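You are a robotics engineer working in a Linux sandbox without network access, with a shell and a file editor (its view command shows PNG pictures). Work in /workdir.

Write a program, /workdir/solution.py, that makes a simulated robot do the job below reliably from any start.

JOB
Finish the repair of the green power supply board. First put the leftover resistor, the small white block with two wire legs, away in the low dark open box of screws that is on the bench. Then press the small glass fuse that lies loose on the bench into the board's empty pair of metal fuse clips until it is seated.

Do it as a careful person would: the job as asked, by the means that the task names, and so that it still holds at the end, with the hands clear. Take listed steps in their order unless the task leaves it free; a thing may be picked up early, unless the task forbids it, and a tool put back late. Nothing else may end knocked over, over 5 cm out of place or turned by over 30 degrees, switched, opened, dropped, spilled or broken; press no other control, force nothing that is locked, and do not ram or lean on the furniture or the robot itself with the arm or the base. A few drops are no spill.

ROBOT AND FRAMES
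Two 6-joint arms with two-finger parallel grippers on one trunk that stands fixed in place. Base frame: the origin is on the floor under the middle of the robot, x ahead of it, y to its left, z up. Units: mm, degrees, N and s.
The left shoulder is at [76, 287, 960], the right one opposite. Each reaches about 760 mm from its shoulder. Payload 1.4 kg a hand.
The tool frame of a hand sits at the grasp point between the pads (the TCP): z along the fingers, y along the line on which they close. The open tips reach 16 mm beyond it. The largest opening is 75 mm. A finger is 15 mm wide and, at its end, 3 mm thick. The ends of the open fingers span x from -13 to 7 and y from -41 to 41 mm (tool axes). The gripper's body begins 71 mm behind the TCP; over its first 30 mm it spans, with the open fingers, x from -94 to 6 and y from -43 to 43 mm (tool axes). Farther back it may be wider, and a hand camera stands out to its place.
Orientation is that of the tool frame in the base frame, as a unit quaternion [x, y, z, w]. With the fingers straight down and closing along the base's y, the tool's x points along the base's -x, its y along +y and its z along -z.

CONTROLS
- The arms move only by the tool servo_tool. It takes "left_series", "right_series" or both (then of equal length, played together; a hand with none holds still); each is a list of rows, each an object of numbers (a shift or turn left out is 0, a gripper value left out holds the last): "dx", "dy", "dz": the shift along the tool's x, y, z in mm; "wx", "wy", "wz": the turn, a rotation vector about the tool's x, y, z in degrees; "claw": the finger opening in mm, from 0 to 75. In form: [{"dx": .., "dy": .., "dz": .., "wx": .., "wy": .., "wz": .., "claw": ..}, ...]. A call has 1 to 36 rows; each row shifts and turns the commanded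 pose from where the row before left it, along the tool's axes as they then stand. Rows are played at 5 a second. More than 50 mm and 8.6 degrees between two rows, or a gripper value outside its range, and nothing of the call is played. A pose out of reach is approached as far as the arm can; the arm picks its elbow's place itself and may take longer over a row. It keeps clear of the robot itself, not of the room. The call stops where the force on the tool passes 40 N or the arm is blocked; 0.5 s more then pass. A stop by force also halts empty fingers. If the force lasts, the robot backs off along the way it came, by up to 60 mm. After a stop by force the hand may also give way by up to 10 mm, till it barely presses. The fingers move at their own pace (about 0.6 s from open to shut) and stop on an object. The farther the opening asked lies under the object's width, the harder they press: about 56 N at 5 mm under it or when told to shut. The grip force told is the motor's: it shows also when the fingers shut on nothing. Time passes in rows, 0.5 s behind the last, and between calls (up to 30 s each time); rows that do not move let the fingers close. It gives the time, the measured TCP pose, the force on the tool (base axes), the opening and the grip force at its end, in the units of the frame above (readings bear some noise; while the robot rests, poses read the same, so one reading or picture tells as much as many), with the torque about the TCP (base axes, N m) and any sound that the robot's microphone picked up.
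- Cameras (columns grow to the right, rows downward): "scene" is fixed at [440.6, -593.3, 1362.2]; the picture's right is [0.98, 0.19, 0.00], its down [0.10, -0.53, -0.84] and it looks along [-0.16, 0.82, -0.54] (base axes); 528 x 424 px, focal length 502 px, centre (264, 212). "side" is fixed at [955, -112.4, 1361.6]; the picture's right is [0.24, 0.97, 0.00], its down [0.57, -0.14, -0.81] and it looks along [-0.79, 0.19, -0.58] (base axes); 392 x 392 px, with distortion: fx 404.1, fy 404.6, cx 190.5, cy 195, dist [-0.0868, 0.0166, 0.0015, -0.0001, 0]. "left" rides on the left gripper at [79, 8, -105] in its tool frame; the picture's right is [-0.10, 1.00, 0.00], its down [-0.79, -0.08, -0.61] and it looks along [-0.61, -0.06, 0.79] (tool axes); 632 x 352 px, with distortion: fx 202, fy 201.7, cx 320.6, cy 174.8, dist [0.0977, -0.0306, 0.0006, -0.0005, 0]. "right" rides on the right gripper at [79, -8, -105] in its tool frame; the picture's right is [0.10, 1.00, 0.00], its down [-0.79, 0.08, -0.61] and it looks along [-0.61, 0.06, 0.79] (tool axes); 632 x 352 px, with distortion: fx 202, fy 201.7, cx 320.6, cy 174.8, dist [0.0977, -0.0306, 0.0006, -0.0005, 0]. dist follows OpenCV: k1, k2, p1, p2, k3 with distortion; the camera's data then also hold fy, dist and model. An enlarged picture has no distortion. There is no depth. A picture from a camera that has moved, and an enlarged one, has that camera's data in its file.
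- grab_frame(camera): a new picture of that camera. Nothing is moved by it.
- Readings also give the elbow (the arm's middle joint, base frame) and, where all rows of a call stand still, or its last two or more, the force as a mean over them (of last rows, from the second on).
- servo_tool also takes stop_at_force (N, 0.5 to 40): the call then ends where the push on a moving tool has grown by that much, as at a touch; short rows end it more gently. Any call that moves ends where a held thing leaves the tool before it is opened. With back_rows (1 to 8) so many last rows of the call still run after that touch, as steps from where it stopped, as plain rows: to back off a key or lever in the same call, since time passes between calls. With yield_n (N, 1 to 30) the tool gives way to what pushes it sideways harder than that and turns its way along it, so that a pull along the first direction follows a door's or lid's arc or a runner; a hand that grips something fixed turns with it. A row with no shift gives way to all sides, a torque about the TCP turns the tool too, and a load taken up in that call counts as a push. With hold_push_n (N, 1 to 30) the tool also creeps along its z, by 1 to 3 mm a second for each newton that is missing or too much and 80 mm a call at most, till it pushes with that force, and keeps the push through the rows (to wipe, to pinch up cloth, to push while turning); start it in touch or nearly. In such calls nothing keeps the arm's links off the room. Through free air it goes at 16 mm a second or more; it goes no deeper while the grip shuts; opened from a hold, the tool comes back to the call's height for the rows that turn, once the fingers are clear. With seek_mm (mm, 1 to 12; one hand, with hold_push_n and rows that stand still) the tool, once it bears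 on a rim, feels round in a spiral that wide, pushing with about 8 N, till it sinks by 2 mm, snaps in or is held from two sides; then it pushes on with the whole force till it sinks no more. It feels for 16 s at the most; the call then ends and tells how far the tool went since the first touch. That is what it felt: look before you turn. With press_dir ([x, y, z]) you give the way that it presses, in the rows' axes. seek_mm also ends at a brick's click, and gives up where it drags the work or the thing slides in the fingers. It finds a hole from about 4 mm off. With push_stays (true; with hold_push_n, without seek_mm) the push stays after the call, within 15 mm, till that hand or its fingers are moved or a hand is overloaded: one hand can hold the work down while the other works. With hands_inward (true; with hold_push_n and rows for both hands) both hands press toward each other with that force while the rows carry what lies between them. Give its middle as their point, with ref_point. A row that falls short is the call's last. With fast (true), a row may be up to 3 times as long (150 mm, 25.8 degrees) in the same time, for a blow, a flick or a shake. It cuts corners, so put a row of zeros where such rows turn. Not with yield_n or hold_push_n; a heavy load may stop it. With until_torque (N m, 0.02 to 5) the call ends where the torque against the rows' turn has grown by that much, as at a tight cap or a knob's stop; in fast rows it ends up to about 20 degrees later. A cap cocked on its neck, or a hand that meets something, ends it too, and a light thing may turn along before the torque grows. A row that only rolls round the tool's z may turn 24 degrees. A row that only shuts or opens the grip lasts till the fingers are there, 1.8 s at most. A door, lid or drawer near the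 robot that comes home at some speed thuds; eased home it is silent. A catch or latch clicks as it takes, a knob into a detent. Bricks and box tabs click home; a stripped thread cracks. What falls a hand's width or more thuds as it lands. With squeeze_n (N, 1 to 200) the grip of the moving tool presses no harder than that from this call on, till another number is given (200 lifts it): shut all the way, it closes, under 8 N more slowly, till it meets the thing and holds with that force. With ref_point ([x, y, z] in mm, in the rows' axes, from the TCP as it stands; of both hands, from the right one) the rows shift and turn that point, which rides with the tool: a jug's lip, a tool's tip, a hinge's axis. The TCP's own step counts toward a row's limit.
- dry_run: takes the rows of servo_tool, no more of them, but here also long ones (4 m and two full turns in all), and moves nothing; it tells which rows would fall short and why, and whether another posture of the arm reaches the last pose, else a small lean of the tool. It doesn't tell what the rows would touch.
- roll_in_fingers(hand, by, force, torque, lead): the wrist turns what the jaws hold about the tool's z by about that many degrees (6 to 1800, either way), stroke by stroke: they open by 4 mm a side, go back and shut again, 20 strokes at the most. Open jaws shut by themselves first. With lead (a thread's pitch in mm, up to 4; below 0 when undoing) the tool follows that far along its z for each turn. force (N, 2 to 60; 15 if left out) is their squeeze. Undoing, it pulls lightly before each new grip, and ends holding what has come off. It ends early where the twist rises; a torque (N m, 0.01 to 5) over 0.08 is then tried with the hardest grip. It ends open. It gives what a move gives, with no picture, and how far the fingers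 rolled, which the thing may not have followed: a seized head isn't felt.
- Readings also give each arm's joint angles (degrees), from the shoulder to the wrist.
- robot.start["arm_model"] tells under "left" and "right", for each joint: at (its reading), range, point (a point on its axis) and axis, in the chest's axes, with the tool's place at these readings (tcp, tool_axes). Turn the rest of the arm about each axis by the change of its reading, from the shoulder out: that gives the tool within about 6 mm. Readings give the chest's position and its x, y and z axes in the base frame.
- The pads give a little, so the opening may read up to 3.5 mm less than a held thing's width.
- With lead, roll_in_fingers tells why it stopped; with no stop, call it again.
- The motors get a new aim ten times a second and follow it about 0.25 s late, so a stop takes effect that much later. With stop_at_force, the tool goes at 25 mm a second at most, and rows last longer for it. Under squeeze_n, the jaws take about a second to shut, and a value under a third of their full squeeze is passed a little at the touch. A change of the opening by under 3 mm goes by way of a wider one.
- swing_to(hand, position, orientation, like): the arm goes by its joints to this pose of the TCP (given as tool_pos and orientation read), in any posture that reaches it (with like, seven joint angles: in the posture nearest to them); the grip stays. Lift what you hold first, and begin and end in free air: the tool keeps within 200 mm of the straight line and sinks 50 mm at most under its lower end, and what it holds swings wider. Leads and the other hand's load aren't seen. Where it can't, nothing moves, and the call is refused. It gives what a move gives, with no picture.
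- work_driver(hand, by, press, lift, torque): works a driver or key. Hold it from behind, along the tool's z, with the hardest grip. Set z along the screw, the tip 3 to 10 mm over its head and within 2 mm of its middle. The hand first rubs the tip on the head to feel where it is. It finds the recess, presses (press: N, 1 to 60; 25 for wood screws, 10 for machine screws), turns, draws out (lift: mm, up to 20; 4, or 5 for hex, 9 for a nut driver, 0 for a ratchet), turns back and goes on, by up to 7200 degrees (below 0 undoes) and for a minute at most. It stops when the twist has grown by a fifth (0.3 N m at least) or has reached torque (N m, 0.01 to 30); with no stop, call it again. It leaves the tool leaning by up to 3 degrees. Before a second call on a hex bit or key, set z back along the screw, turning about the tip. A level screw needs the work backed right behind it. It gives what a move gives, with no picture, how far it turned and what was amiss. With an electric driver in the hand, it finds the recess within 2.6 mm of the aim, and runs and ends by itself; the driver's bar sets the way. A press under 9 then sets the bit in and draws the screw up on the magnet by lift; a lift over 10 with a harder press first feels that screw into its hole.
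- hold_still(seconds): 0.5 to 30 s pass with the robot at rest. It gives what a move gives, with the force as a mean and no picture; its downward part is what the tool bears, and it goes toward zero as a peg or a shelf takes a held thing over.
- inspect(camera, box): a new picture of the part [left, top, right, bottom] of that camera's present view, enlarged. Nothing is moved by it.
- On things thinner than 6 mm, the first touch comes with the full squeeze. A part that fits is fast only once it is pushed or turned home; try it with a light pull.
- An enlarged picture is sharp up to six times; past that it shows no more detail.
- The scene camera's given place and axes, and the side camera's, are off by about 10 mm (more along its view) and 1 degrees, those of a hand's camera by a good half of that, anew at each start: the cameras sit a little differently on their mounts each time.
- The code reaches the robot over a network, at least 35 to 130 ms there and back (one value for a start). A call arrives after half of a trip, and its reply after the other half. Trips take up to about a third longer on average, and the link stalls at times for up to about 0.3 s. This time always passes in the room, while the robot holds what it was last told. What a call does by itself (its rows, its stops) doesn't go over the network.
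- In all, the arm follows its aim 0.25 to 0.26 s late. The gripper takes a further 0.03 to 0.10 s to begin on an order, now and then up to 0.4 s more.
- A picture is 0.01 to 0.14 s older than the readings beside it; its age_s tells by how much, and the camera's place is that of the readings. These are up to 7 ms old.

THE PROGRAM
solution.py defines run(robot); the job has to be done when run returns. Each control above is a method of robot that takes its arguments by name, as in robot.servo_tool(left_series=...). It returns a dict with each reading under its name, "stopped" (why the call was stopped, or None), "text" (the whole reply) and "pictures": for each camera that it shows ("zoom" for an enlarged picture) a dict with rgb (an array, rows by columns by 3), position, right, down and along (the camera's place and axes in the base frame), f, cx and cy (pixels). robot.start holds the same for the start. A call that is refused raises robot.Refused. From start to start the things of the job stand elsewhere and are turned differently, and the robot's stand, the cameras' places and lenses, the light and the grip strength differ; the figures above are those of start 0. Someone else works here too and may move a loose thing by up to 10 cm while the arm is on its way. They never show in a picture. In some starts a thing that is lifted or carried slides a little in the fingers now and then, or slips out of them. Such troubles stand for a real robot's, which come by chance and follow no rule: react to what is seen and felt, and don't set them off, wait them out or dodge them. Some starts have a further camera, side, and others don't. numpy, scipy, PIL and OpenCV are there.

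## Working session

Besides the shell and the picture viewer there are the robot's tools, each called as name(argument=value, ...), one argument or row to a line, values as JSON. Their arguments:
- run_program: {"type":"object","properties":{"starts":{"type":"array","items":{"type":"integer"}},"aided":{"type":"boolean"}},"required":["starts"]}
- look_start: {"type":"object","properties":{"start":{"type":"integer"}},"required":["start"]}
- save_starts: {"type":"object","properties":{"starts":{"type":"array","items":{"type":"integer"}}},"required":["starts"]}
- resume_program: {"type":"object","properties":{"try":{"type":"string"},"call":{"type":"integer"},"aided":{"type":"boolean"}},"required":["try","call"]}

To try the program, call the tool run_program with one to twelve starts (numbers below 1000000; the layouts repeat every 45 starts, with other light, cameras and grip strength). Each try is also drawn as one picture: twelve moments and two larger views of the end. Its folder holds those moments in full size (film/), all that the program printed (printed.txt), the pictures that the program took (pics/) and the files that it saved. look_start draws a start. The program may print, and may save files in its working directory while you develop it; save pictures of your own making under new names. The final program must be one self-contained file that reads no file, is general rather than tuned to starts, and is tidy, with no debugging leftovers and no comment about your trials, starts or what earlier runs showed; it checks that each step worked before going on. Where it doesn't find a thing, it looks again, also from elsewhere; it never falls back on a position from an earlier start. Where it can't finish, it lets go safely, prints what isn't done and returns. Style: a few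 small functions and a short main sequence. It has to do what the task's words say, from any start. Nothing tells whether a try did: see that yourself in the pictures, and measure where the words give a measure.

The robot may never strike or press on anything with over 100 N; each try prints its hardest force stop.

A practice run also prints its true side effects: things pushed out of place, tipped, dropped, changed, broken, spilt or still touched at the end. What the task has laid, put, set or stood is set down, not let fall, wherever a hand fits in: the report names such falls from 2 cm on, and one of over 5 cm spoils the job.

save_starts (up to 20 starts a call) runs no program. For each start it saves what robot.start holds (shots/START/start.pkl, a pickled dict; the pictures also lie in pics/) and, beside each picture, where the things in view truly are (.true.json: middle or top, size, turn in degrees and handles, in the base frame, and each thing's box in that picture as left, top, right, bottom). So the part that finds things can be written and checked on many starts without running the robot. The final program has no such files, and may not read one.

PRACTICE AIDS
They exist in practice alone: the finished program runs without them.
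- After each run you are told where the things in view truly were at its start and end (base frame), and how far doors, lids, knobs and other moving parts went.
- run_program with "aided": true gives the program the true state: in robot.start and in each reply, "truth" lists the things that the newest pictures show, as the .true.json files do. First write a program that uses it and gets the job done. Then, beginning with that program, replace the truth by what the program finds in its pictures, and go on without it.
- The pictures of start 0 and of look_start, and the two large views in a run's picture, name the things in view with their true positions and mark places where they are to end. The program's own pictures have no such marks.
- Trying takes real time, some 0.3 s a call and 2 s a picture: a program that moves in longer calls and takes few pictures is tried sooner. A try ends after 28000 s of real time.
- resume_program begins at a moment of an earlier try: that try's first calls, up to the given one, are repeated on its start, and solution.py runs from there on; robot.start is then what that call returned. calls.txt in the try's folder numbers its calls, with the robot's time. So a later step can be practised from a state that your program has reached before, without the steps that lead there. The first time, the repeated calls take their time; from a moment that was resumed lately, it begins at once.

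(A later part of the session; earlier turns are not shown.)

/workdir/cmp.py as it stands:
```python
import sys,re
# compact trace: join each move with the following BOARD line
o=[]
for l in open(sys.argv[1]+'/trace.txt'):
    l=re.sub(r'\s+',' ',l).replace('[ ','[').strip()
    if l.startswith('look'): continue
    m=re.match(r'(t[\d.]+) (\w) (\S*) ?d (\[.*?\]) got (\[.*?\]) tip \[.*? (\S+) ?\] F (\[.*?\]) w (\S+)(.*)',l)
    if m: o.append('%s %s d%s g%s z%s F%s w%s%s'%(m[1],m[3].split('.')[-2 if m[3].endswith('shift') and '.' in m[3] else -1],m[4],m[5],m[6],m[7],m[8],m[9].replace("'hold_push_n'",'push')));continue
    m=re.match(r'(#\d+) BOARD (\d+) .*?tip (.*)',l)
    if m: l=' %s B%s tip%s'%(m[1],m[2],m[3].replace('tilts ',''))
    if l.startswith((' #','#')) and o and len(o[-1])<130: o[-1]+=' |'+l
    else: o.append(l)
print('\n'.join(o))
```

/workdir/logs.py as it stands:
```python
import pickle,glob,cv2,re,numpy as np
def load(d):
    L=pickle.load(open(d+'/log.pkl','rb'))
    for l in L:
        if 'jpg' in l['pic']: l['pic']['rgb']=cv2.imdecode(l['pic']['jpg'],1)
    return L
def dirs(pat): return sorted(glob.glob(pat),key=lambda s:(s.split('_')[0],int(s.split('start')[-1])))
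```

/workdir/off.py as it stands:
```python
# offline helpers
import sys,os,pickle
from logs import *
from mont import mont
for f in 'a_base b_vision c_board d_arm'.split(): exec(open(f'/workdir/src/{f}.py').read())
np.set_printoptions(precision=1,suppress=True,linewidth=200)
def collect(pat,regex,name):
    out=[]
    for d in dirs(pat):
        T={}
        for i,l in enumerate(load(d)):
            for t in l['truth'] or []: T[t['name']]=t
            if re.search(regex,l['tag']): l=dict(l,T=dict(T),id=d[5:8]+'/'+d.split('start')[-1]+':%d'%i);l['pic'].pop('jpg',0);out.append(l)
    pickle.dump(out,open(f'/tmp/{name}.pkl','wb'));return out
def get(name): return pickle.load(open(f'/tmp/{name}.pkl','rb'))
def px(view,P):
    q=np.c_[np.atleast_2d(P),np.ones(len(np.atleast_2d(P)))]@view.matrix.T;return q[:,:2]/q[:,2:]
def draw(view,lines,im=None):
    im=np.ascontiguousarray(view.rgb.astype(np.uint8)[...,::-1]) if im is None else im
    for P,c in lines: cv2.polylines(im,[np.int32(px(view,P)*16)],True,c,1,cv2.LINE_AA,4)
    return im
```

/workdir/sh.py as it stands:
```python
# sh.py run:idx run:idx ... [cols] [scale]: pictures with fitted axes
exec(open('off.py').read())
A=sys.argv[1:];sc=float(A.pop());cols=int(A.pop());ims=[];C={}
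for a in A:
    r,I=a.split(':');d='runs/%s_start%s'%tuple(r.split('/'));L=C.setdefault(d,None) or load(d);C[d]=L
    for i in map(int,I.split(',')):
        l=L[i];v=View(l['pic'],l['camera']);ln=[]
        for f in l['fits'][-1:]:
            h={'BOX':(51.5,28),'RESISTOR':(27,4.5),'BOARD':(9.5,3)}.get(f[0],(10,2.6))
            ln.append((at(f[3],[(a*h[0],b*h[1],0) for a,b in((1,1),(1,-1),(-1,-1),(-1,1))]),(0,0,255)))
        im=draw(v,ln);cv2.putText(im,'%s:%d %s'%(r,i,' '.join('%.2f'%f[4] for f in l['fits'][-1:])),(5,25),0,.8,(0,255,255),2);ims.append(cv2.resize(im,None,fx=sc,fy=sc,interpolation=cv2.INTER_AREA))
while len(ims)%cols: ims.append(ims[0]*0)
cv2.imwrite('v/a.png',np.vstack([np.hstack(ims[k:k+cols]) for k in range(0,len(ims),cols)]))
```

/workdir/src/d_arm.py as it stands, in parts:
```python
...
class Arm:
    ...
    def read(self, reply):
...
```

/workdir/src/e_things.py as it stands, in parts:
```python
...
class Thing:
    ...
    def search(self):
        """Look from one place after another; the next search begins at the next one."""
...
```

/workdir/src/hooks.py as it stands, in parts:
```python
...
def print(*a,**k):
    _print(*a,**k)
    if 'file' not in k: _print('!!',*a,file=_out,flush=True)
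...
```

```bash
cd /workdir; cat moved.py | head -30; python moved.py 'runs/05[0567]_*' | cut -c1-200 | head -30; grep -l "heard: pop" runs/05*/trace.txt; grep -h -o "heard: .*" runs/05[0567]*/trace.txt | sort | uniq -c
```

```text
import glob,re,sys,numpy as np
from logs import *
from numpy.linalg import inv,norm
for pat in sys.argv[1:]:
  for d in dirs(pat):
    L=load(d);last={};out=[];H={}
    for i,l in enumerate(L):
        for t in l['truth']:
            n=t['name'].split()[-1];c=np.array(t['centre'])
            held=l['held'] is not None and n==('resistor' if l['cam']=='left' else 'fuse')
            if held:
                H.setdefault(n,[]).append((inv(l['pose'])@np.r_[c,1])[:3]);last.pop(n,0)
                continue
            if n in last and norm(c-last[n])>4 and not(n in('resistor','fuse') and (c[2]>786 or last[n][2]>786)): out.append('%s %s moved %.0f'%(l['tag'][-22:],n,norm(c-last[n])))
            last[n]=c
    print(d[5:],out,{n:np.round(np.abs(np.diff(h,axis=0)).max(0),1).tolist() for n,h in H.items() if len(h)>1})
050_start0 [] {'resistor': [1.3, 2.2, 0.9], 'fuse': [5.4, 1.6, 5.4]}
050_start1 [] {'resistor': [12.6, 20.6, 19.8], 'fuse': [4.9, 2.0, 1.0]}
050_start5 [] {'resistor': [0.7, 1.0, 0.6], 'fuse': [0.9, 1.2, 1.5]}
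050_start6 [] {'resistor': [2.7, 0.6, 0.9], 'fuse': [1.7, 1.9, 1.5]}
050_start7 [] {'resistor': [0.5, 0.7, 0.9], 'fuse': [1.9, 1.0, 1.9]}
050_start8 [] {'resistor': [1.2, 1.0, 0.8], 'fuse': [2.4, 1.3, 0.9]}
050_start9 [] {'resistor': [1.9, 0.7, 1.1], 'fuse': [1.4, 1.0, 1.2]}
050_start10 [] {'resistor': [0.7, 1.4, 1.1], 'fuse': [0.9, 2.2, 0.8]}
050_start11 ['ck_up.approach.track_l screws moved 65'] {'resistor': [2.5, 1.6, 0.8], 'fuse': [2.1, 0.7, 1.0]}
050_start12 [] {'resistor': [0.7, 1.0, 0.6], 'fuse': [1.4, 1.1, 1.2]}
050_start16 [] {'resistor': [0.5, 0.7, 0.8], 'fuse': [0.9, 1.1, 0.4]}
050_start26 [] {'resistor': [1.1, 1.2, 0.9], 'fuse': [0.5, 1.3, 0.9]}
055_start0 ['ck_up.approach.track_r fuse moved 8', 'ck_up.approach.track_r fuse moved 12'] {'resistor': [0.7, 0.8, 0.8], 'fuse': [2.6, 1.6, 1.3]}
055_start27 [] {'resistor': [0.7, 0.8, 1.3], 'fuse': [0.8, 1.3, 0.4]}
055_start29 [] {'resistor': [2.3, 1.2, 3.2], 'fuse': [1.1, 0.8, 0.9]}
055_start30 [] {'resistor': [0.7, 1.3, 1.1], 'fuse': [1.3, 1.3, 1.1]}
055_start31 [] {'resistor': [2.9, 0.9, 1.4], 'fuse': [0.8, 1.1, 0.9]}
055_start32 [] {'resistor': [1.4, 0.9, 0.8], 'fuse': [1.3, 1.2, 0.8]}
055_start33 [] {'resistor': [0.8, 1.5, 1.0], 'fuse': [1.5, 2.1, 1.0]}
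055_start35 [] {'resistor': [1.1, 1.4, 0.7], 'fuse': [0.8, 1.1, 0.8]}
055_start36 [] {'resistor': [1.1, 2.1, 1.6], 'fuse': [1.0, 0.7, 0.6]}
055_start37 [] {'resistor': [0.7, 1.1, 1.0], 'fuse': [1.2, 0.9, 1.1]}
055_start38 [] {'resistor': [0.9, 0.6, 0.7], 'fuse': [1.3, 1.9, 0.6]}
055_start39 [] {'resistor': [1.3, 0.8, 0.9], 'fuse': [0.9, 1.4, 1.0]}
056_start45 [] {'resistor': [0.7, 1.3, 1.3], 'fuse': [1.1, 1.3, 0.6]}
056_start46 [] {'resistor': [15.0, 24.8, 21.5], 'fuse': [1.3, 1.5, 1.4]}
056_start47 [] {'resistor': [1.3, 1.0, 0.8], 'fuse': [1.0, 1.6, 1.1]}
056_start48 [] {'resistor': [2.7, 1.4, 1.5], 'fuse': [1.2, 0.8, 1.1]}
056_start49 [] {'resistor': [0.8, 1.5, 1.0], 'fuse': [1.1, 1.2, 0.9]}
056_start57 [] {'resistor': [1.5, 1.3, 1.1], 'fuse': [3.1, 1.0, 1.0]}
     46 heard: snap
```

run_program(
  starts=[109,135,137,140,143,146,150,153,156,161,164,170],
  aided=true,
)

```text
start 109: the program ran to its end; ended at 183 s after 238 calls; force stops 0; side effects: none; picture: runs/058_start109/film.png
truly, at the start (base frame, mm): power resistor middle [389.0, 166.0, 784.0], turned -150.0 degrees; box of wood screws middle [543.0, 229.0, 806.0], turned 124.0 degrees; power supply board middle [527.0, -53.0, 813.0], turned -8.0 degrees; fan rotor middle [528.0, -47.0, 797.0], turned to -0.0 degrees (shut 0.0, open 360.0); board wire middle [608.0, -123.0, 792.0]; board wire middle [614.0, -115.0, 792.0]
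truly, at the end (base frame, mm): power resistor middle [547.0, 226.0, 787.0], turned 125.0 degrees; box of wood screws middle [543.0, 229.0, 806.0], turned 124.0 degrees; power supply board middle [527.0, -53.0, 813.0], turned -8.0 degrees; right bench drawer middle [531.0, -375.0, 666.0], slid to 0.0 (shut 0.0, open 300.0)
truly, parts that move: fan rotor turns from 0 (shut) to 360 (open) degrees: -0 at the start, -0 to -0 on the way, 0 at the end; right bench drawer slides from 0 (shut) to 300 (open) mm: 0 at the start, 0 to 0 on the way, 0 at the end; left bench drawer slides from 0 (shut) to 300 (open) mm: 0 at the start, 0 to 0 on the way, 0 at the end; air heat knob turns from 0 (shut) to 270 (open) degrees: 0 at the start, 0 to 0 on the way, 0 at the end; air switch turns from -12 (shut) to 12 (open) degrees: -12 at the start, -12 to -12 on the way, -12 at the end; air flow knob turns from 0 (shut) to 270 (open) degrees: 135 at the start, 135 to 135 on the way, 135 at the end; iron switch turns from -12 (shut) to 12 (open) degrees: -12 at the start, -12 to -12 on the way, -12 at the end; iron heat knob turns from 0 (shut) to 270 (open) degrees: 0 at the start, 0 to 0 on the way, 0 at the end
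Done.

start 135: the program ran to its end; ended at 178 s after 235 calls; force stops 0; side effects: none; picture: runs/058_start135/film.png
truly, at the start (base frame, mm): power resistor middle [359.0, 149.0, 784.0], turned 105.0 degrees; box of wood screws middle [457.0, 226.0, 806.0], turned -160.0 degrees; power supply board middle [459.0, -29.0, 813.0], turned 40.0 degrees; glass fuse middle [440.0, -180.0, 783.0], turned -90.0 degrees; fan rotor middle [455.0, -25.0, 797.0], turned to -0.0 degrees (shut 0.0, open 360.0); board wire middle [563.0, -6.0, 792.0]; board wire middle [566.0, -16.0, 792.0]
truly, at the end (base frame, mm): power resistor middle [458.0, 224.0, 787.0], turned -159.0 degrees; box of wood screws middle [457.0, 226.0, 806.0], turned -160.0 degrees; power supply board middle [459.0, -29.0, 813.0], turned 40.0 degrees; right bench drawer middle [531.0, -375.0, 666.0], slid to 0.0 (shut 0.0, open 300.0)
truly, parts that move: fan rotor turns from 0 (shut) to 360 (open) degrees: -0 at the start, -0 to -0 on the way, 0 at the end; right bench drawer slides from 0 (shut) to 300 (open) mm: 0 at the start, 0 to 0 on the way, 0 at the end; left bench drawer slides from 0 (shut) to 300 (open) mm: 0 at the start, 0 to 0 on the way, 0 at the end; air heat knob turns from 0 (shut) to 270 (open) degrees: 0 at the start, 0 to 0 on the way, 0 at the end; air switch turns from -12 (shut) to 12 (open) degrees: -12 at the start, -12 to -12 on the way, -12 at the end; air flow knob turns from 0 (shut) to 270 (open) degrees: 135 at the start, 135 to 135 on the way, 135 at the end; iron heat knob turns from 0 (shut) to 270 (open) degrees: 0 at the start, 0 to 0 on the way, 0 at the end; iron switch turns from -12 (shut) to 12 (open) degrees: -12 at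 the start, -12 to -12 on the way, -12 at the end
Done.

start 137: the program ran to its end; ended at 182 s after 260 calls; force stops 0; side effects: none; picture: runs/058_start137/film.png
truly, at the start (base frame, mm): power resistor middle [306.0, 55.0, 784.0], turned 178.0 degrees; box of wood screws middle [408.0, 285.0, 806.0], turned 94.0 degrees; power supply board middle [485.0, 24.0, 813.0], turned 32.0 degrees; fan rotor middle [482.0, 29.0, 797.0], turned to -0.0 degrees (shut 0.0, open 360.0); board wire middle [590.0, 34.0, 790.0]; board wire middle [593.0, 25.0, 790.0]
truly, at the end (base frame, mm): power resistor middle [410.0, 286.0, 787.0], turned 93.0 degrees; box of wood screws middle [408.0, 285.0, 806.0], turned 94.0 degrees; power supply board middle [485.0, 24.0, 813.0], turned 32.0 degrees; left bench drawer middle [481.0, 385.0, 666.0], slid to 0.0 (shut 0.0, open 300.0); right bench drawer middle [481.0, -325.0, 666.0], slid to 0.0 (shut 0.0, open 300.0)
truly, parts that move: fan rotor turns from 0 (shut) to 360 (open) degrees: -0 at the start, -0 to -0 on the way, 0 at the end; right bench drawer slides from 0 (shut) to 300 (open) mm: 0 at the start, 0 to 0 on the way, 0 at the end; left bench drawer slides from 0 (shut) to 300 (open) mm: 0 at the start, 0 to 0 on the way, 0 at the end; air heat knob turns from 0 (shut) to 270 (open) degrees: 0 at the start, 0 to 0 on the way, 0 at the end; air flow knob turns from 0 (shut) to 270 (open) degrees: 135 at the start, 135 to 135 on the way, 135 at the end; air switch turns from -12 (shut) to 12 (open) degrees: -12 at the start, -12 to -12 on the way, -12 at the end; iron heat knob turns from 0 (shut) to 270 (open) degrees: 0 at the start, 0 to 0 on the way, 0 at the end; iron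 switch turns from -12 (shut) to 12 (open) degrees: -12 at the start, -12 to -12 on the way, -12 at the end
Trying again, as the board is not where it was.
Done.

start 140: the program ran to its end; ended at 177 s after 244 calls; force stops 0; side effects: none; picture: runs/058_start140/film.png
truly, at the start (base frame, mm): power resistor middle [366.0, 280.0, 784.0], turned 81.0 degrees; box of wood screws middle [506.0, 357.0, 806.0], turned -170.0 degrees; power supply board middle [454.0, 4.0, 813.0], turned -18.0 degrees; glass fuse middle [440.0, -130.0, 783.0], turned -90.0 degrees; right bench drawer middle [531.0, -325.0, 666.0], slid to 0.0 (shut 0.0, open 300.0); board wire middle [522.0, -79.0, 792.0]; board wire middle [529.0, -72.0, 792.0]; fan rotor middle [456.0, 10.0, 797.0], turned to -0.0 degrees (shut 0.0, open 360.0); charging plug middle [719.0, -348.0, 784.0], turned -165.0 degrees; mobile phone middle [740.0, -425.0, 784.0], turned -165.0 degrees; iron cord middle [752.0, -161.0, 788.0]; air gun hose middle [727.0, -56.0, 811.0]; left bench drawer middle [531.0, 385.0, 666.0], slid to 0.0 (shut 0.0, open 300.0)
truly, at the end (base frame, mm): power resistor middle [512.0, 358.0, 787.0], turned 11.0 degrees; box of wood screws middle [506.0, 357.0, 806.0], turned -170.0 degrees; power supply board middle [454.0, 4.0, 813.0], turned -18.0 degrees; left bench drawer middle [531.0, 385.0, 666.0], slid to 0.0 (shut 0.0, open 300.0)
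truly, parts that move: right bench drawer slides from 0 (shut) to 300 (open) mm: 0 at the start, 0 to 0 on the way, 0 at the end; fan rotor turns from 0 (shut) to 360 (open) degrees: -0 at the start, -0 to -0 on the way, 0 at the end; left bench drawer slides from 0 (shut) to 300 (open) mm: 0 at the start, 0 to 0 on the way, 0 at the end; air heat knob turns from 0 (shut) to 270 (open) degrees: 0 at the start, 0 to 0 on the way, 0 at the end; range dial turns from 0 (shut) to 324 (open) degrees: 252 at the start, 252 to 252 on the way, 252 at the end; iron heat knob turns from 0 (shut) to 270 (open) degrees: 0 at the start, 0 to 0 on the way, 0 at the end; air flow knob turns from 0 (shut) to 270 (open) degrees: 135 at the start, 135 to 135 on the way, 135 at the end; air switch turns from -12 (shut) to 12 (open) degrees: -12 at the start, -12 to -12 on the way, -12 at the end
Done.

start 143: the program ran to its end; ended at 200 s after 285 calls; force stops 0; side effects: none; picture: runs/058_start143/film.png
truly, at the start (base frame, mm): power resistor middle [439.0, 238.0, 784.0], turned 77.0 degrees; box of wood screws middle [549.0, 280.0, 806.0], turned 64.0 degrees; power supply board middle [549.0, -18.0, 813.0], turned -89.0 degrees; glass fuse middle [490.0, -130.0, 783.0], turned -90.0 degrees; board wire middle [493.0, -110.0, 792.0]; board wire middle [502.0, -114.0, 792.0]; right bench drawer middle [581.0, -325.0, 666.0], slid to 0.0 (shut 0.0, open 300.0); fan rotor middle [555.0, -18.0, 797.0], turned to -0.0 degrees (shut 0.0, open 360.0); charging plug middle [769.0, -348.0, 784.0], turned -165.0 degrees; mobile phone middle [790.0, -425.0, 784.0], turned -165.0 degrees; iron cord middle [802.0, -161.0, 788.0]
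truly, at the end (base frame, mm): power resistor middle [555.0, 281.0, 787.0], turned 64.0 degrees; box of wood screws middle [549.0, 280.0, 806.0], turned 64.0 degrees; power supply board middle [549.0, -18.0, 813.0], turned -89.0 degrees; board wire middle [493.0, -110.0, 792.0]; board wire middle [502.0, -114.0, 792.0]
truly, parts that move: right bench drawer slides from 0 (shut) to 300 (open) mm: 0 at the start, 0 to 0 on the way, 0 at the end; fan rotor turns from 0 (shut) to 360 (open) degrees: -0 at the start, -0 to -0 on the way, 0 at the end; left bench drawer slides from 0 (shut) to 300 (open) mm: 0 at the start, 0 to 0 on the way, 0 at the end; air heat knob turns from 0 (shut) to 270 (open) degrees: 0 at the start, 0 to 0 on the way, 0 at the end; air switch turns from -12 (shut) to 12 (open) degrees: -12 at the start, -12 to -12 on the way, -12 at the end; air flow knob turns from 0 (shut) to 270 (open) degrees: 135 at the start, 135 to 135 on the way, 135 at the end; iron heat knob turns from 0 (shut) to 270 (open) degrees: 0 at the start, 0 to 0 on the way, 0 at the end; iron switch turns from -12 (shut) to 12 (open) degrees: -12 at the start, -12 to -12 on the way, -12 at the end
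Done.

start 146: the program ran to its end; ended at 161 s after 231 calls; force stops 0; side effects: none; picture: runs/058_start146/film.png
truly, at the start (base frame, mm): power resistor middle [373.0, 214.0, 784.0], turned -70.0 degrees; box of wood screws middle [443.0, 247.0, 806.0], turned -90.0 degrees; power supply board middle [371.0, 5.0, 813.0], turned -54.0 degrees; board wire middle [378.0, -102.0, 792.0]; fan rotor middle [376.0, 9.0, 797.0], turned to -0.0 degrees (shut 0.0, open 360.0); board wire middle [387.0, -100.0, 792.0]; glass fuse middle [390.0, -180.0, 783.0], turned -90.0 degrees; left bench drawer middle [481.0, 335.0, 666.0], slid to 0.0 (shut 0.0, open 300.0)
truly, at the end (base frame, mm): power resistor middle [444.0, 250.0, 787.0], turned -90.0 degrees; box of wood screws middle [443.0, 247.0, 806.0], turned -90.0 degrees; power supply board middle [371.0, 5.0, 813.0], turned -54.0 degrees; board wire middle [378.0, -102.0, 792.0]; board wire middle [387.0, -100.0, 792.0]; right bench drawer middle [481.0, -375.0, 666.0], slid to 0.0 (shut 0.0, open 300.0); glass fuse middle [344.0, -32.0, 819.0], turned -54.0 degrees; left bench drawer middle [481.0, 335.0, 666.0], slid to 0.0 (shut 0.0, open 300.0)
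truly, parts that move: fan rotor turns from 0 (shut) to 360 (open) degrees: -0 at the start, -0 to -0 on the way, -0 at the end; left bench drawer slides from 0 (shut) to 300 (open) mm: 0 at the start, 0 to 0 on the way, 0 at the end; right bench drawer slides from 0 (shut) to 300 (open) mm: 0 at the start, 0 to 0 on the way, 0 at the end; range dial turns from 0 (shut) to 324 (open) degrees: 252 at the start, 252 to 252 on the way, 252 at the end; air heat knob turns from 0 (shut) to 270 (open) degrees: 0 at the start, 0 to 0 on the way, 0 at the end; air flow knob turns from 0 (shut) to 270 (open) degrees: 135 at the start, 135 to 135 on the way, 135 at the end; air switch turns from -12 (shut) to 12 (open) degrees: -12 at the start, -12 to -12 on the way, -12 at the end; iron heat knob turns from 0 (shut) to 270 (open) degrees: 0 at the start, 0 to 0 on the way, 0 at the end
Done.

start 150: the program ran to its end; ended at 181 s after 262 calls; force stops 0; side effects: none; picture: runs/058_start150/film.png
truly, at the start (base frame, mm): power resistor middle [475.0, 218.0, 784.0], turned 107.0 degrees; box of wood screws middle [585.0, 343.0, 806.0], turned 110.0 degrees; power supply board middle [477.0, 25.0, 813.0], turned -10.0 degrees; fan rotor middle [478.0, 31.0, 797.0], turned to -0.0 degrees (shut 0.0, open 360.0); board wire middle [556.0, -48.0, 792.0]; board wire middle [561.0, -40.0, 792.0]
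truly, at the end (base frame, mm): power resistor middle [593.0, 342.0, 787.0], turned 109.0 degrees; box of wood screws middle [585.0, 343.0, 806.0], turned 110.0 degrees; power supply board middle [477.0, 25.0, 813.0], turned -10.0 degrees
truly, parts that move: fan rotor turns from 0 (shut) to 360 (open) degrees: -0 at the start, -0 to -0 on the way, 0 at the end; left bench drawer slides from 0 (shut) to 300 (open) mm: 0 at the start, 0 to 0 on the way, 0 at the end; air heat knob turns from 0 (shut) to 270 (open) degrees: 0 at the start, 0 to 0 on the way, 0 at the end; air flow knob turns from 0 (shut) to 270 (open) degrees: 135 at the start, 135 to 135 on the way, 135 at the end; air switch turns from -12 (shut) to 12 (open) degrees: -12 at the start, -12 to -12 on the way, -12 at the end; range dial turns from 0 (shut) to 324 (open) degrees: 252 at the start, 252 to 252 on the way, 252 at the end; right bench drawer slides from 0 (shut) to 300 (open) mm: 0 at the start, 0 to 0 on the way, 0 at the end; iron heat knob turns from 0 (shut) to 270 (open) degrees: 0 at the start, 0 to 0 on the way, 0 at the end
Done.

start 153: the program ran to its end; ended at 172 s after 245 calls; force stops 0; side effects: none; picture: runs/058_start153/film.png
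truly, at the start (base frame, mm): power resistor middle [391.0, 58.0, 784.0], turned -162.0 degrees; box of wood screws middle [464.0, 292.0, 806.0], turned -163.0 degrees; power supply board middle [454.0, -71.0, 813.0], turned 170.0 degrees; board wire middle [370.0, -6.0, 792.0]; board wire middle [376.0, 2.0, 792.0]; fan rotor middle [453.0, -77.0, 797.0], turned to -0.0 degrees (shut 0.0, open 360.0)
truly, at the end (base frame, mm): power resistor middle [463.0, 291.0, 787.0], turned -162.0 degrees; box of wood screws middle [464.0, 292.0, 806.0], turned -163.0 degrees; power supply board middle [454.0, -71.0, 813.0], turned 170.0 degrees; fan rotor middle [453.0, -77.0, 797.0], turned to 0.0 degrees (shut 0.0, open 360.0); right bench drawer middle [531.0, -375.0, 666.0], slid to 0.0 (shut 0.0, open 300.0)
truly, parts that move: fan rotor turns from 0 (shut) to 360 (open) degrees: -0 at the start, -0 to -0 on the way, 0 at the end; right bench drawer slides from 0 (shut) to 300 (open) mm: 0 at the start, 0 to 0 on the way, 0 at the end; left bench drawer slides from 0 (shut) to 300 (open) mm: 0 at the start, 0 to 0 on the way, 0 at the end; air heat knob turns from 0 (shut) to 270 (open) degrees: 0 at the start, 0 to 0 on the way, 0 at the end; air flow knob turns from 0 (shut) to 270 (open) degrees: 135 at the start, 135 to 135 on the way, 135 at the end; iron heat knob turns from 0 (shut) to 270 (open) degrees: 0 at the start, 0 to 0 on the way, 0 at the end
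Done.

start 156: the program ran to its end; ended at 209 s after 284 calls; force stops 0; side effects: none; picture: runs/058_start156/film.png
truly, at the start (base frame, mm): power resistor middle [329.0, 281.0, 784.0], turned 78.0 degrees; box of wood screws middle [542.0, 257.0, 806.0], turned -34.0 degrees; power supply board middle [451.0, -18.0, 813.0], turned 70.0 degrees; fan rotor middle [445.0, -16.0, 797.0], turned to 0.0 degrees (shut 0.0, open 360.0); board wire middle [530.0, 54.0, 792.0]; board wire middle [536.0, 47.0, 792.0]; left bench drawer middle [481.0, 335.0, 666.0], slid to 0.0 (shut 0.0, open 300.0)
truly, at the end (base frame, mm): power resistor middle [555.0, 255.0, 787.0], turned -32.0 degrees; box of wood screws middle [543.0, 258.0, 806.0], turned -34.0 degrees; power supply board middle [451.0, -18.0, 813.0], turned 70.0 degrees; left bench drawer middle [481.0, 335.0, 666.0], slid to 0.0 (shut 0.0, open 300.0); right bench drawer middle [481.0, -375.0, 666.0], slid to 0.0 (shut 0.0, open 300.0)
truly, parts that move: fan rotor turns from 0 (shut) to 360 (open) degrees: 0 at the start, 0 to 0 on the way, -0 at the end; left bench drawer slides from 0 (shut) to 300 (open) mm: 0 at the start, 0 to 0 on the way, 0 at the end; right bench drawer slides from 0 (shut) to 300 (open) mm: 0 at the start, 0 to 0 on the way, 0 at the end; range dial turns from 0 (shut) to 324 (open) degrees: 252 at the start, 252 to 252 on the way, 252 at the end; air heat knob turns from 0 (shut) to 270 (open) degrees: 0 at the start, 0 to 0 on the way, 0 at the end; air flow knob turns from 0 (shut) to 270 (open) degrees: 135 at the start, 135 to 135 on the way, 135 at the end; iron switch turns from -12 (shut) to 12 (open) degrees: -12 at the start,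 -12 to -12 on the way, -12 at the end; iron heat knob turns from 0 (shut) to 270 (open) degrees: 0 at the start, 0 to 0 on the way, 0 at the end
Trying again, as the box is not where it was.
Done.

start 161: the program ran to its end; ended at 188 s after 237 calls; force stops 0; side effects: none; picture: runs/058_start161/film.png
truly, at the start (base frame, mm): power resistor middle [413.0, 180.0, 784.0], turned -169.0 degrees; box of wood screws middle [593.0, 167.0, 806.0], turned -26.0 degrees; power supply board middle [442.0, -64.0, 813.0], turned 19.0 degrees; fan rotor middle [440.0, -58.0, 797.0], turned to -0.0 degrees (shut 0.0, open 360.0); board wire middle [546.0, -88.0, 792.0]; board wire middle [547.0, -79.0, 792.0]
truly, at the end (base frame, mm): power resistor middle [597.0, 165.0, 787.0], turned 153.0 degrees; box of wood screws middle [593.0, 167.0, 806.0], turned -26.0 degrees; power supply board middle [442.0, -64.0, 813.0], turned 19.0 degrees; glass fuse middle [470.0, -100.0, 819.0], turned -160.0 degrees; fan rotor middle [440.0, -58.0, 797.0], turned to -0.0 degrees (shut 0.0, open 360.0); right bench drawer middle [531.0, -375.0, 666.0], slid to 0.0 (shut 0.0, open 300.0); left bench drawer middle [531.0, 335.0, 666.0], slid to 0.0 (shut 0.0, open 300.0)
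truly, parts that move: fan rotor turns from 0 (shut) to 360 (open) degrees: -0 at the start, -0 to -0 on the way, -0 at the end; right bench drawer slides from 0 (shut) to 300 (open) mm: 0 at the start, 0 to 0 on the way, 0 at the end; left bench drawer slides from 0 (shut) to 300 (open) mm: 0 at the start, 0 to 0 on the way, 0 at the end; air heat knob turns from 0 (shut) to 270 (open) degrees: 0 at the start, 0 to 0 on the way, 0 at the end; air flow knob turns from 0 (shut) to 270 (open) degrees: 135 at the start, 135 to 135 on the way, 135 at the end; iron switch turns from -12 (shut) to 12 (open) degrees: -12 at the start, -12 to -12 on the way, -12 at the end; iron heat knob turns from 0 (shut) to 270 (open) degrees: 0 at the start, 0 to 0 on the way, 0 at the end; air switch turns from -12 (shut) to 12 (open) degrees: -12 at the start, -12 to -12 on the way, -12 at the end
Done.

start 164: the program ran to its end; ended at 207 s after 287 calls; force stops 0; side effects: none; picture: runs/058_start164/film.png
truly, at the start (base frame, mm): power resistor middle [373.0, 208.0, 784.0], turned 179.0 degrees; box of wood screws middle [552.0, 139.0, 806.0], turned 44.0 degrees; power supply board middle [497.0, -54.0, 813.0], turned -173.0 degrees; board wire middle [397.0, -17.0, 792.0]; board wire middle [400.0, -8.0, 792.0]; fan rotor middle [498.0, -60.0, 797.0], turned to -0.0 degrees (shut 0.0, open 360.0)
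truly, at the end (base frame, mm): power resistor middle [559.0, 138.0, 787.0], turned -135.0 degrees; box of wood screws middle [552.0, 138.0, 806.0], turned 45.0 degrees; power supply board middle [497.0, -54.0, 813.0], turned -173.0 degrees; right bench drawer middle [531.0, -375.0, 666.0], slid to 0.0 (shut 0.0, open 300.0)
truly, parts that move: fan rotor turns from 0 (shut) to 360 (open) degrees: -0 at the start, -0.1 to -0 on the way, -0.1 at the end; right bench drawer slides from 0 (shut) to 300 (open) mm: 0 at the start, 0 to 0 on the way, 0 at the end; left bench drawer slides from 0 (shut) to 300 (open) mm: 0 at the start, 0 to 0 on the way, 0 at the end; air heat knob turns from 0 (shut) to 270 (open) degrees: 0 at the start, 0 to 0 on the way, 0 at the end; air flow knob turns from 0 (shut) to 270 (open) degrees: 135 at the start, 135 to 135 on the way, 135 at the end; air switch turns from -12 (shut) to 12 (open) degrees: -12 at the start, -12 to -12 on the way, -12 at the end; iron switch turns from -12 (shut) to 12 (open) degrees: -12 at the start, -12 to -12 on the way, -12 at the end
Done.

start 170: the program ran to its end; ended at 198 s after 255 calls; force stops 0; side effects: none; picture: runs/058_start170/film.png
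truly, at the start (base frame, mm): power resistor middle [405.0, 212.0, 784.0], turned 116.0 degrees; box of wood screws middle [503.0, 228.0, 806.0], turned 13.0 degrees; power supply board middle [556.0, -38.0, 813.0], turned -139.0 degrees; board wire middle [450.0, -53.0, 792.0]; board wire middle [452.0, -62.0, 792.0]; glass fuse middle [490.0, -180.0, 783.0], turned -90.0 degrees; fan rotor middle [560.0, -43.0, 797.0], turned to -0.0 degrees (shut 0.0, open 360.0)
truly, at the end (base frame, mm): power resistor middle [498.0, 226.0, 787.0], turned -167.0 degrees; box of wood screws middle [503.0, 228.0, 806.0], turned 13.0 degrees; power supply board middle [556.0, -38.0, 813.0], turned -139.0 degrees; board wire middle [452.0, -62.0, 792.0]
truly, parts that move: fan rotor turns from 0 (shut) to 360 (open) degrees: -0 at the start, -0 to -0 on the way, 0 at the end; left bench drawer slides from 0 (shut) to 300 (open) mm: 0 at the start, 0 to 0 on the way, 0 at the end; air heat knob turns from 0 (shut) to 270 (open) degrees: 0 at the start, 0 to 0 on the way, 0 at the end; air switch turns from -12 (shut) to 12 (open) degrees: -12 at the start, -12 to -12 on the way, -12 at the end; right bench drawer slides from 0 (shut) to 300 (open) mm: 0 at the start, 0 to 0 on the way, 0 at the end; air flow knob turns from 0 (shut) to 270 (open) degrees: 135 at the start, 135 to 135 on the way, 135 at the end; iron heat knob turns from 0 (shut) to 270 (open) degrees: 0 at the start, 0 to 0 on the way, 0 at the end; iron switch turns from -12 (shut) to 12 (open) degrees: -12 at the start, -12 to -12 on the way, -12 at the end
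Done.
```

```bash
cd /workdir; python cmp.py runs/058_start137 | grep -B4 "!! Try" | cut -c1-200; echo; python cmp.py runs/058_start156 | grep -B9 -A26 "!! Try" | grep -v " lift " | sed 's/moved.*//' | cut -c1-170; echo; python cmp.py runs/058_start164 | grep -A7 -B4 -m3 "touch_down.*push" | tail -9 | cut -c1-170
```

```text
t124.3 lift d[0. 0. 38.5] g[0.4 -0.4 38.9] z855.4 F[-2.7 -2.1 -2.4] w4.4
t125.3 go d[-0.1 0. 44.6] g[-0.1 -1.8 43.6] z899. F[-0.5 0.1 -3.1] w4.4
t127.5 go d[131.4 121.1 -3.1] g[131.5 122.4 2.9] z901.9 F[-3.9 -2.6 -0.9] w4.4 | #78 B23 tip[6.4 -8.4 102.8] [-1.1 -26.1 0.2] fuse [7.9 -8.3 105.5] [0.2 2.2]
t128.8 go d[-14.1 3.4 -55.1] g[-16.6 0.9 -70.8] z833.7 F[1.4 0.4 -1.5] w4.4 | #79 B0 tip[4.9 13.6 23.2] [1.8 -22.9 2.6] fuse [6.5 13.6 25.8] [2.4 -0.9]
!! Trying again, as the board is not where it was.

t84.2 go d[-0.1 0. 45.6] g[1. -0.4 46.3] z900.7 F[0.4 1.4 -2.2] w8.6
t87.8 go d[227.2 -10.8 12.2] g[231.4 -14.6 25.1] z925.8 F[-8. 0.1 -2.2] w8.6 |#54 BOX 0.65 [574.7 255.3 852.7] yaw 145.3 
t89.0 go d[21.8 -9.3 -57. ] g[17. -6. -55.3] z869.5 F[-1.3 1.1 -0.7] w8.6 |#55 BOX 0.41 [561.6 249.3 833.5] yaw 146.0 
#56 BOX 0.53 [561.7 249.4 831.3] yaw 146.1 
t90.1 lower d[-12.9 0.3 -8.8] g[-14.8 1.2 -22.9] z846.2 F[13.4 -1.3 1.2] w8.6 |#57 BOX 0.36 [550.5 242.6 834. ] yaw 145.0 
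!! Trying again, as the box is not where it was.
t92.1 go d[-0.3 -0. 36.9] g[2.2 -2.2 46.2] z909.2 F[-11.5 1.5 -4. ] w8.6
t93.8 go d[-96.6 -100.3 60.3] g[-83.4 -104. 56.9] z966.4 F[9.3 -3.2 2.6] w8.6 |#59 BOX 0.61 [545.2 254.1 833.6] yaw -30.0 
#59 BOX 0.38 [525.9 262.9 808.2] yaw 57.2 
#59 BOX 0.37 [525.6 259.6 809.5] yaw 60.8 
#59 BOX 0.68 [544.1 253.2 834.3] yaw 146.9 
#60 BOX 0.28 [670.1 132.7 822.4] yaw 0.8 
#60 BOX 0.27 [653.4 109.3 817.9] yaw 106.2 
#60 BOX 0.29 [667.9 134.2 826.1] yaw 177.1 
t96.8 go d[60. 109.2 -51.3] g[46.8 112.4 -44.6] z919.7 F[-12.2 1.4 -3.1] w8.6 |#61 BOX 0.67 [555.1 257.2 832.6] yaw 146.1 
t98.0 go d[22.4 -1.8 -51.5] g[23.7 -2.6 -50. ] z869.5 F[-5.3 0.1 0.8] w8.6 |#62 BOX 0.52 [550.1 256.7 830.5] yaw 145.0 
#63 BOX 0.53 [550.1 256.6 830.7] yaw 145.1 
t99.3 lower d[-5.9 1.8 -8.9] g[-10.5 1.7 -27.8] z841.8 F[0.1 -1.1 -1.5] w8.6 |#64 BOX 0.56 [548.2 254.6 833.6] yaw 145.2 
t100.3 lower d[0.7 -1. -3. ] g[1. 0.4 0.2] z841.6 F[4.7 -1.7 -0.9] w8.6 |#65 BOX 0.56 [547.7 253.8 833. ] yaw 145.1 
t101.3 lower d[-0.3 -1.2 -3. ] g[1.6 0. -0.4] z841.1 F[6.7 -0.9 -0.4] w8.6 |#66 BOX 0.57 [547.6 252.3 833.6] yaw 145.5 
t102.3 lower d[-1. -1.4 -3. ] g[-1.2 0.4 -2.2] z838.4 F[8.1 -0.1 0.3] w8.6 |#67 BOX 0.55 [549. 251.6 831.2] yaw 145.0 
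t103.3 lower d[-0.5 -0.9 -3. ] g[-0.2 0.9 -1.5] z836.8 F[9.5 -0.6 -0.5] w8.6 |#68 BOX 0.55 [549.1 251.4 831.1] yaw 145.3 
t104.3 lower d[-0.4 -0.9 -3. ] g[-0.2 1. -3.1] z833.6 F[-0.8 0.3 -0.2] w8.6 |#69 BOX 0.55 [549.9 251.1 828.1] yaw 145.1 
t109.5 touch_down d[0. 0. 0.] g[6.1 -0.4 -47.9] z785.5 F[-1.4 0.2 5.2] w8.6 {push: 3}
t110.3 touch_down d[0. 0. 7.5] g[0. -1. 1.3] z786.8 F[5. 0.6 0.9] w8.6
t111.9 grip d[0. 0. 0.] g[-2.4 -1.5 -0.2] z786.6 F[-5.2 0.6 1.5] w17.5
t115.5 go d[-0.1 -0.2 33.9] g[-0.6 0.9 42.3] z908.4 F[-11.2 0.3 -2.9] w17.5
t118.3 go d[-295.9 146.3 90.4] g[-292.3 144.9 88.1] z997.8 F[2.6 0.7 2.5] w17.5

t65.6 lower d[-1.3 0.4 -3. ] g[-2.2 1.2 -7.8] z832.8 F[12.1 -5.6 1. ] w8.8 |#48 BOX 0.60 [555. 135.5 832.9] yaw 41.7 moved [0.1 -0.7 0.9] tool [-0. -1. 16.6]
t70.8 touch_down d[0. 0. 0.] g[3.5 -1.7 -46.8] z784.5 F[3.7 -1.6 5.4] w8.8 {push: 3}
t71.6 touch_down d[0. 0. 7.5] g[-0.1 -0.1 0.4] z784.9 F[-2.5 0.6 1.5] w8.8
t73.0 grip d[0. 0. 0.] g[-0.2 0.5 0.7] z785.6 F[-1. 0.1 1.4] w17.8
t73.9 lift d[3. -1. 14.] g[3.1 -1.3 11.7] z797.3 F[3.3 -0.6 1.2] w17.8
t75.1 lift d[0. 0. 65.4] g[0.9 -0.2 65.8] z863.1 F[-8.3 4.4 -1.7] w17.8
t76.3 go d[-1.5 -0.4 36.9] g[-4.6 0.7 20.9] z884. F[-7.8 3.1 -3.6] w17.8
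t79.9 go d[-296.5 268.9 114.7] g[-296.1 268.5 115.5] z1000.6 F[5.2 0.7 3.2] w17.8
t82.0 go d[158.8 -29.7 -115.1] g[154.5 -28.4 -112. ] z888.1 F[-6.2 1.2 -1.5] w54.9 |#49 FINGER 0.87 [411.8 -423.4 894.3] yaw -179.9 moved [6. 5.3 6.2] tool [0.9 5.9 10.2]
```

```bash
cd /workdir; grep "BOARD" runs/058_start137/trace.txt | head -6 | cut -c1-130; cat > apz.py <<'E'
import sys,re,numpy as np
from logs import dirs
R=[]
for pat in sys.argv[1:]:
  for d in dirs(pat):
    T=open(d+'/trace.txt').read().split('\n');seq=[];tag=''
    for t in T:
        if t.strip().startswith('look'): tag=t.split()[2]
        m=re.search(r'BOARD (\d+) \[(.*?)\].*tip \[(.*?)\]',t)
        if m and ('lay_in_clips' in tag or 'find' in tag) : seq.append((tag,int(m[1]),float(m[2].split()[2]),float(m[3].split()[2])))
    a=[s for s in seq if 'approach' in s[0] and 'find' not in s[0]][:2];l=[s for s in seq if 'lower' in s[0]]
    f=[s for s in seq if 'find' in s[0] and s[1]>=12]
    if len(a)==2 and l: R.append((f[0][2],a[0][2],a[1][2],l[min(8,len(l)-1)][2],a[0][3],a[1][3]))
R=np.array(R);print(len(R));print(R.mean(0).round(1),R.std(0).round(1),R.min(0),R.max(0));print(np.sort(R[:,5])[:8],np.sort(R[:,1]-R[:,3])[:6],np.sort(R[:,1]-R[:,3])[-4:])
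E
python apz.py 'runs/05[05678]_*'; python sh.py 058/137:78,79 1 1
```

```text
   #51 BOARD 25 [522.5 -19.  810.9] yaw 29.8 tip [-140.1   33.4  156.9] tilts [  0.6  -7.4 -29.8]
   #78 BOARD 23 [512.   -8.3 802.1] yaw 29.7 tip [  6.4  -8.4 102.8] tilts [ -1.1 -26.1   0.2] fuse [  7.9  -8.3 105.5] [0.2 2.2]
   #79 BOARD 0 [508.9 -27.2 809.1] yaw 27.4 tip [ 4.9 13.6 23.2] tilts [  1.8 -22.9   2.6] fuse [ 6.5 13.6 25.8] [ 2.4 -0.9]
   #81 BOARD 35 [522.2  -7.7 813.5] yaw 29.6 tip [-51.2  53.1 153.7] tilts [ -4.3 -20.4 -31.4] fuse [-49.8  52.  156.2] [-27.7  -4
   #82 BOARD 28 [521.2  -7.4 812.4] yaw 29.5 tip [-7.  -2.8 93.6] tilts [ -1.1 -24.   -0.5] fuse [-5.4 -2.8 96.2] [-0.4  0.2]
   #83 BOARD 24 [521.1  -6.8 813. ] yaw 29.5 tip [-1.8 -0.7 44.4] tilts [ -0.3 -23.4   0. ] fuse [-0.2 -0.7 47. ] [ 0.  -0.4]
59
[817.1 817.  816.9 817.2  91.5  51.2] [4.5 3.8 3.3 3.2 4.  4.8] [805.5 802.1 809.1 810.6  82.1  23.2] [826.2 824.  824.2 824.6 102.8  59.4]
[23.2 41.3 45.2 45.7 46.2 47.  48.2 48.3] [-11.   -0.8  -0.7  -0.7  -0.6  -0.6] [0.9 0.9 1.3 1.3]
```

View /workdir/v/a.png

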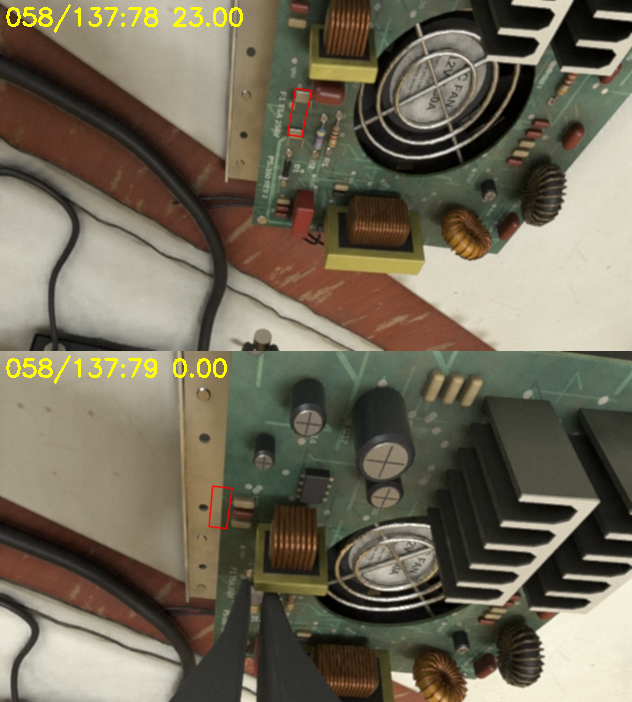

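```bash
cd /workdir; cat > still.py <<'E'
import sys,re,numpy as np,pickle
from logs import dirs
R=[]
for pat in sys.argv[1:]:
  for d in dirs(pat):
    L=pickle.load(open(d+'/log.pkl','rb'));T=open(d+'/trace.txt').read().split('\n');last=None
    for t in T:
        m=re.search(r'^t\S+ \w (\S*) ?d \[.*?tip \[(.*?)\]',t)
        if m: last=(m[1],np.array(m[2].split(),float))
        if t.strip().startswith('look') and last:
            l=L[int(t.split()[1])];tip=l['pose'][:3,:3]@(7,0,16)+l['pose'][:3,3]
            R.append((np.linalg.norm(tip-last[1]),d[5:],t.split()[1],last[0],(tip-last[1]).round(1),l['pic'].get('age_s')));last=None
g=np.array([r[0] for r in R if r[3].endswith('go')]);s=np.array([r[0] for r in R if not r[3].endswith('go')])
print(len(g),np.percentile(g,[50,90,99,100]).round(2),len(s),np.percentile(s,[50,90,99,99.9,100]).round(2))
for r in sorted(R,key=lambda r:-r[0])[:8]: print(r[1:])
E
python still.py 'runs/05[78]_*'; grep -B1 -A3 "look 78 " runs/058_start137/trace.txt | cut -c1-330
```

```text
371 [0.51 0.93 1.84 3.54] 1957 [0.54 0.93 1.44 2.16 3.86]
('057_start102', '75', 'lay_in_clips.lower.shift', array([1.9, 0. , 3.3]), 0.028)
('058_start137', '78', 'lay_in_clips.approach.go', array([2. , 1.2, 2.7]), 0.038)
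('058_start156', '55', 'put_away_resistor.approach.go', array([-1.8,  0. , -1.9]), 0.043)
('057_start96', '118', 'lay_in_clips.lower.shift', array([-1. , -0.5, -2.3]), 0.126)
('057_start97', '80', 'lay_in_clips.approach.go', array([-1.1,  1.8,  0.5]), 0.02)
('057_start96', '96', 'lay_in_clips.lower.shift', array([-0.1, -1. , -1.9]), 0.124)
('058_start137', '79', 'lay_in_clips.approach.go', array([-0.7, -0.5, -1.8]), 0.02)
('057_start97', '83', 'lay_in_clips.lower.shift', array([-1.1,  1.5,  0.4]), 0.027)
t127.5 r lay_in_clips.approach.go d [131.4 121.1  -3.1] got [131.5 122.4   2.9] tip [523.1 -13.5 901.9] F [-3.9 -2.6 -0.9] w 4.4   
  look 78 lay_in_clips.approach.track_r [513.5   5.2 813.5] 2.2 [('istor', [410.0, 286.0, 787.0], 93.0, 0), ('crews', [408.0, 285.0, 806.0], 94.0, 0), ('board', [485.0, 24.0, 813.0], 32.0, 0), (' fuse', [534.0, -7.0, 919.0], -147.0, 3)]
   #78 BOARD 23 [512.   -8.3 802.1] yaw 29.7 tip [  6.4  -8.4 102.8] tilts [ -1.1 -26.1   0.2] fuse [  7.9  -8.3 105.5] [0.2 2.2]
t128.8 r lay_in_clips.approach.go d [-14.1   3.4 -55.1] got [-16.6   0.9 -70.8] tip [507.9 -11.8 833.7] F [ 1.4  0.4 -1.5] w 4.4   
  look 79 lay_in_clips.approach.track_r [501.1  10.8 802.5] 2.2 [('istor', [410.0, 286.0, 787.0], 93.0, 0), ('crews', [408.0, 285.0, 806.0], 94.0, 0), ('board', [485.0, 24.0, 813.0], 32.0, 0), (' fuse', [507.0, -14.0, 830.0], -148.0, 3)]
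```

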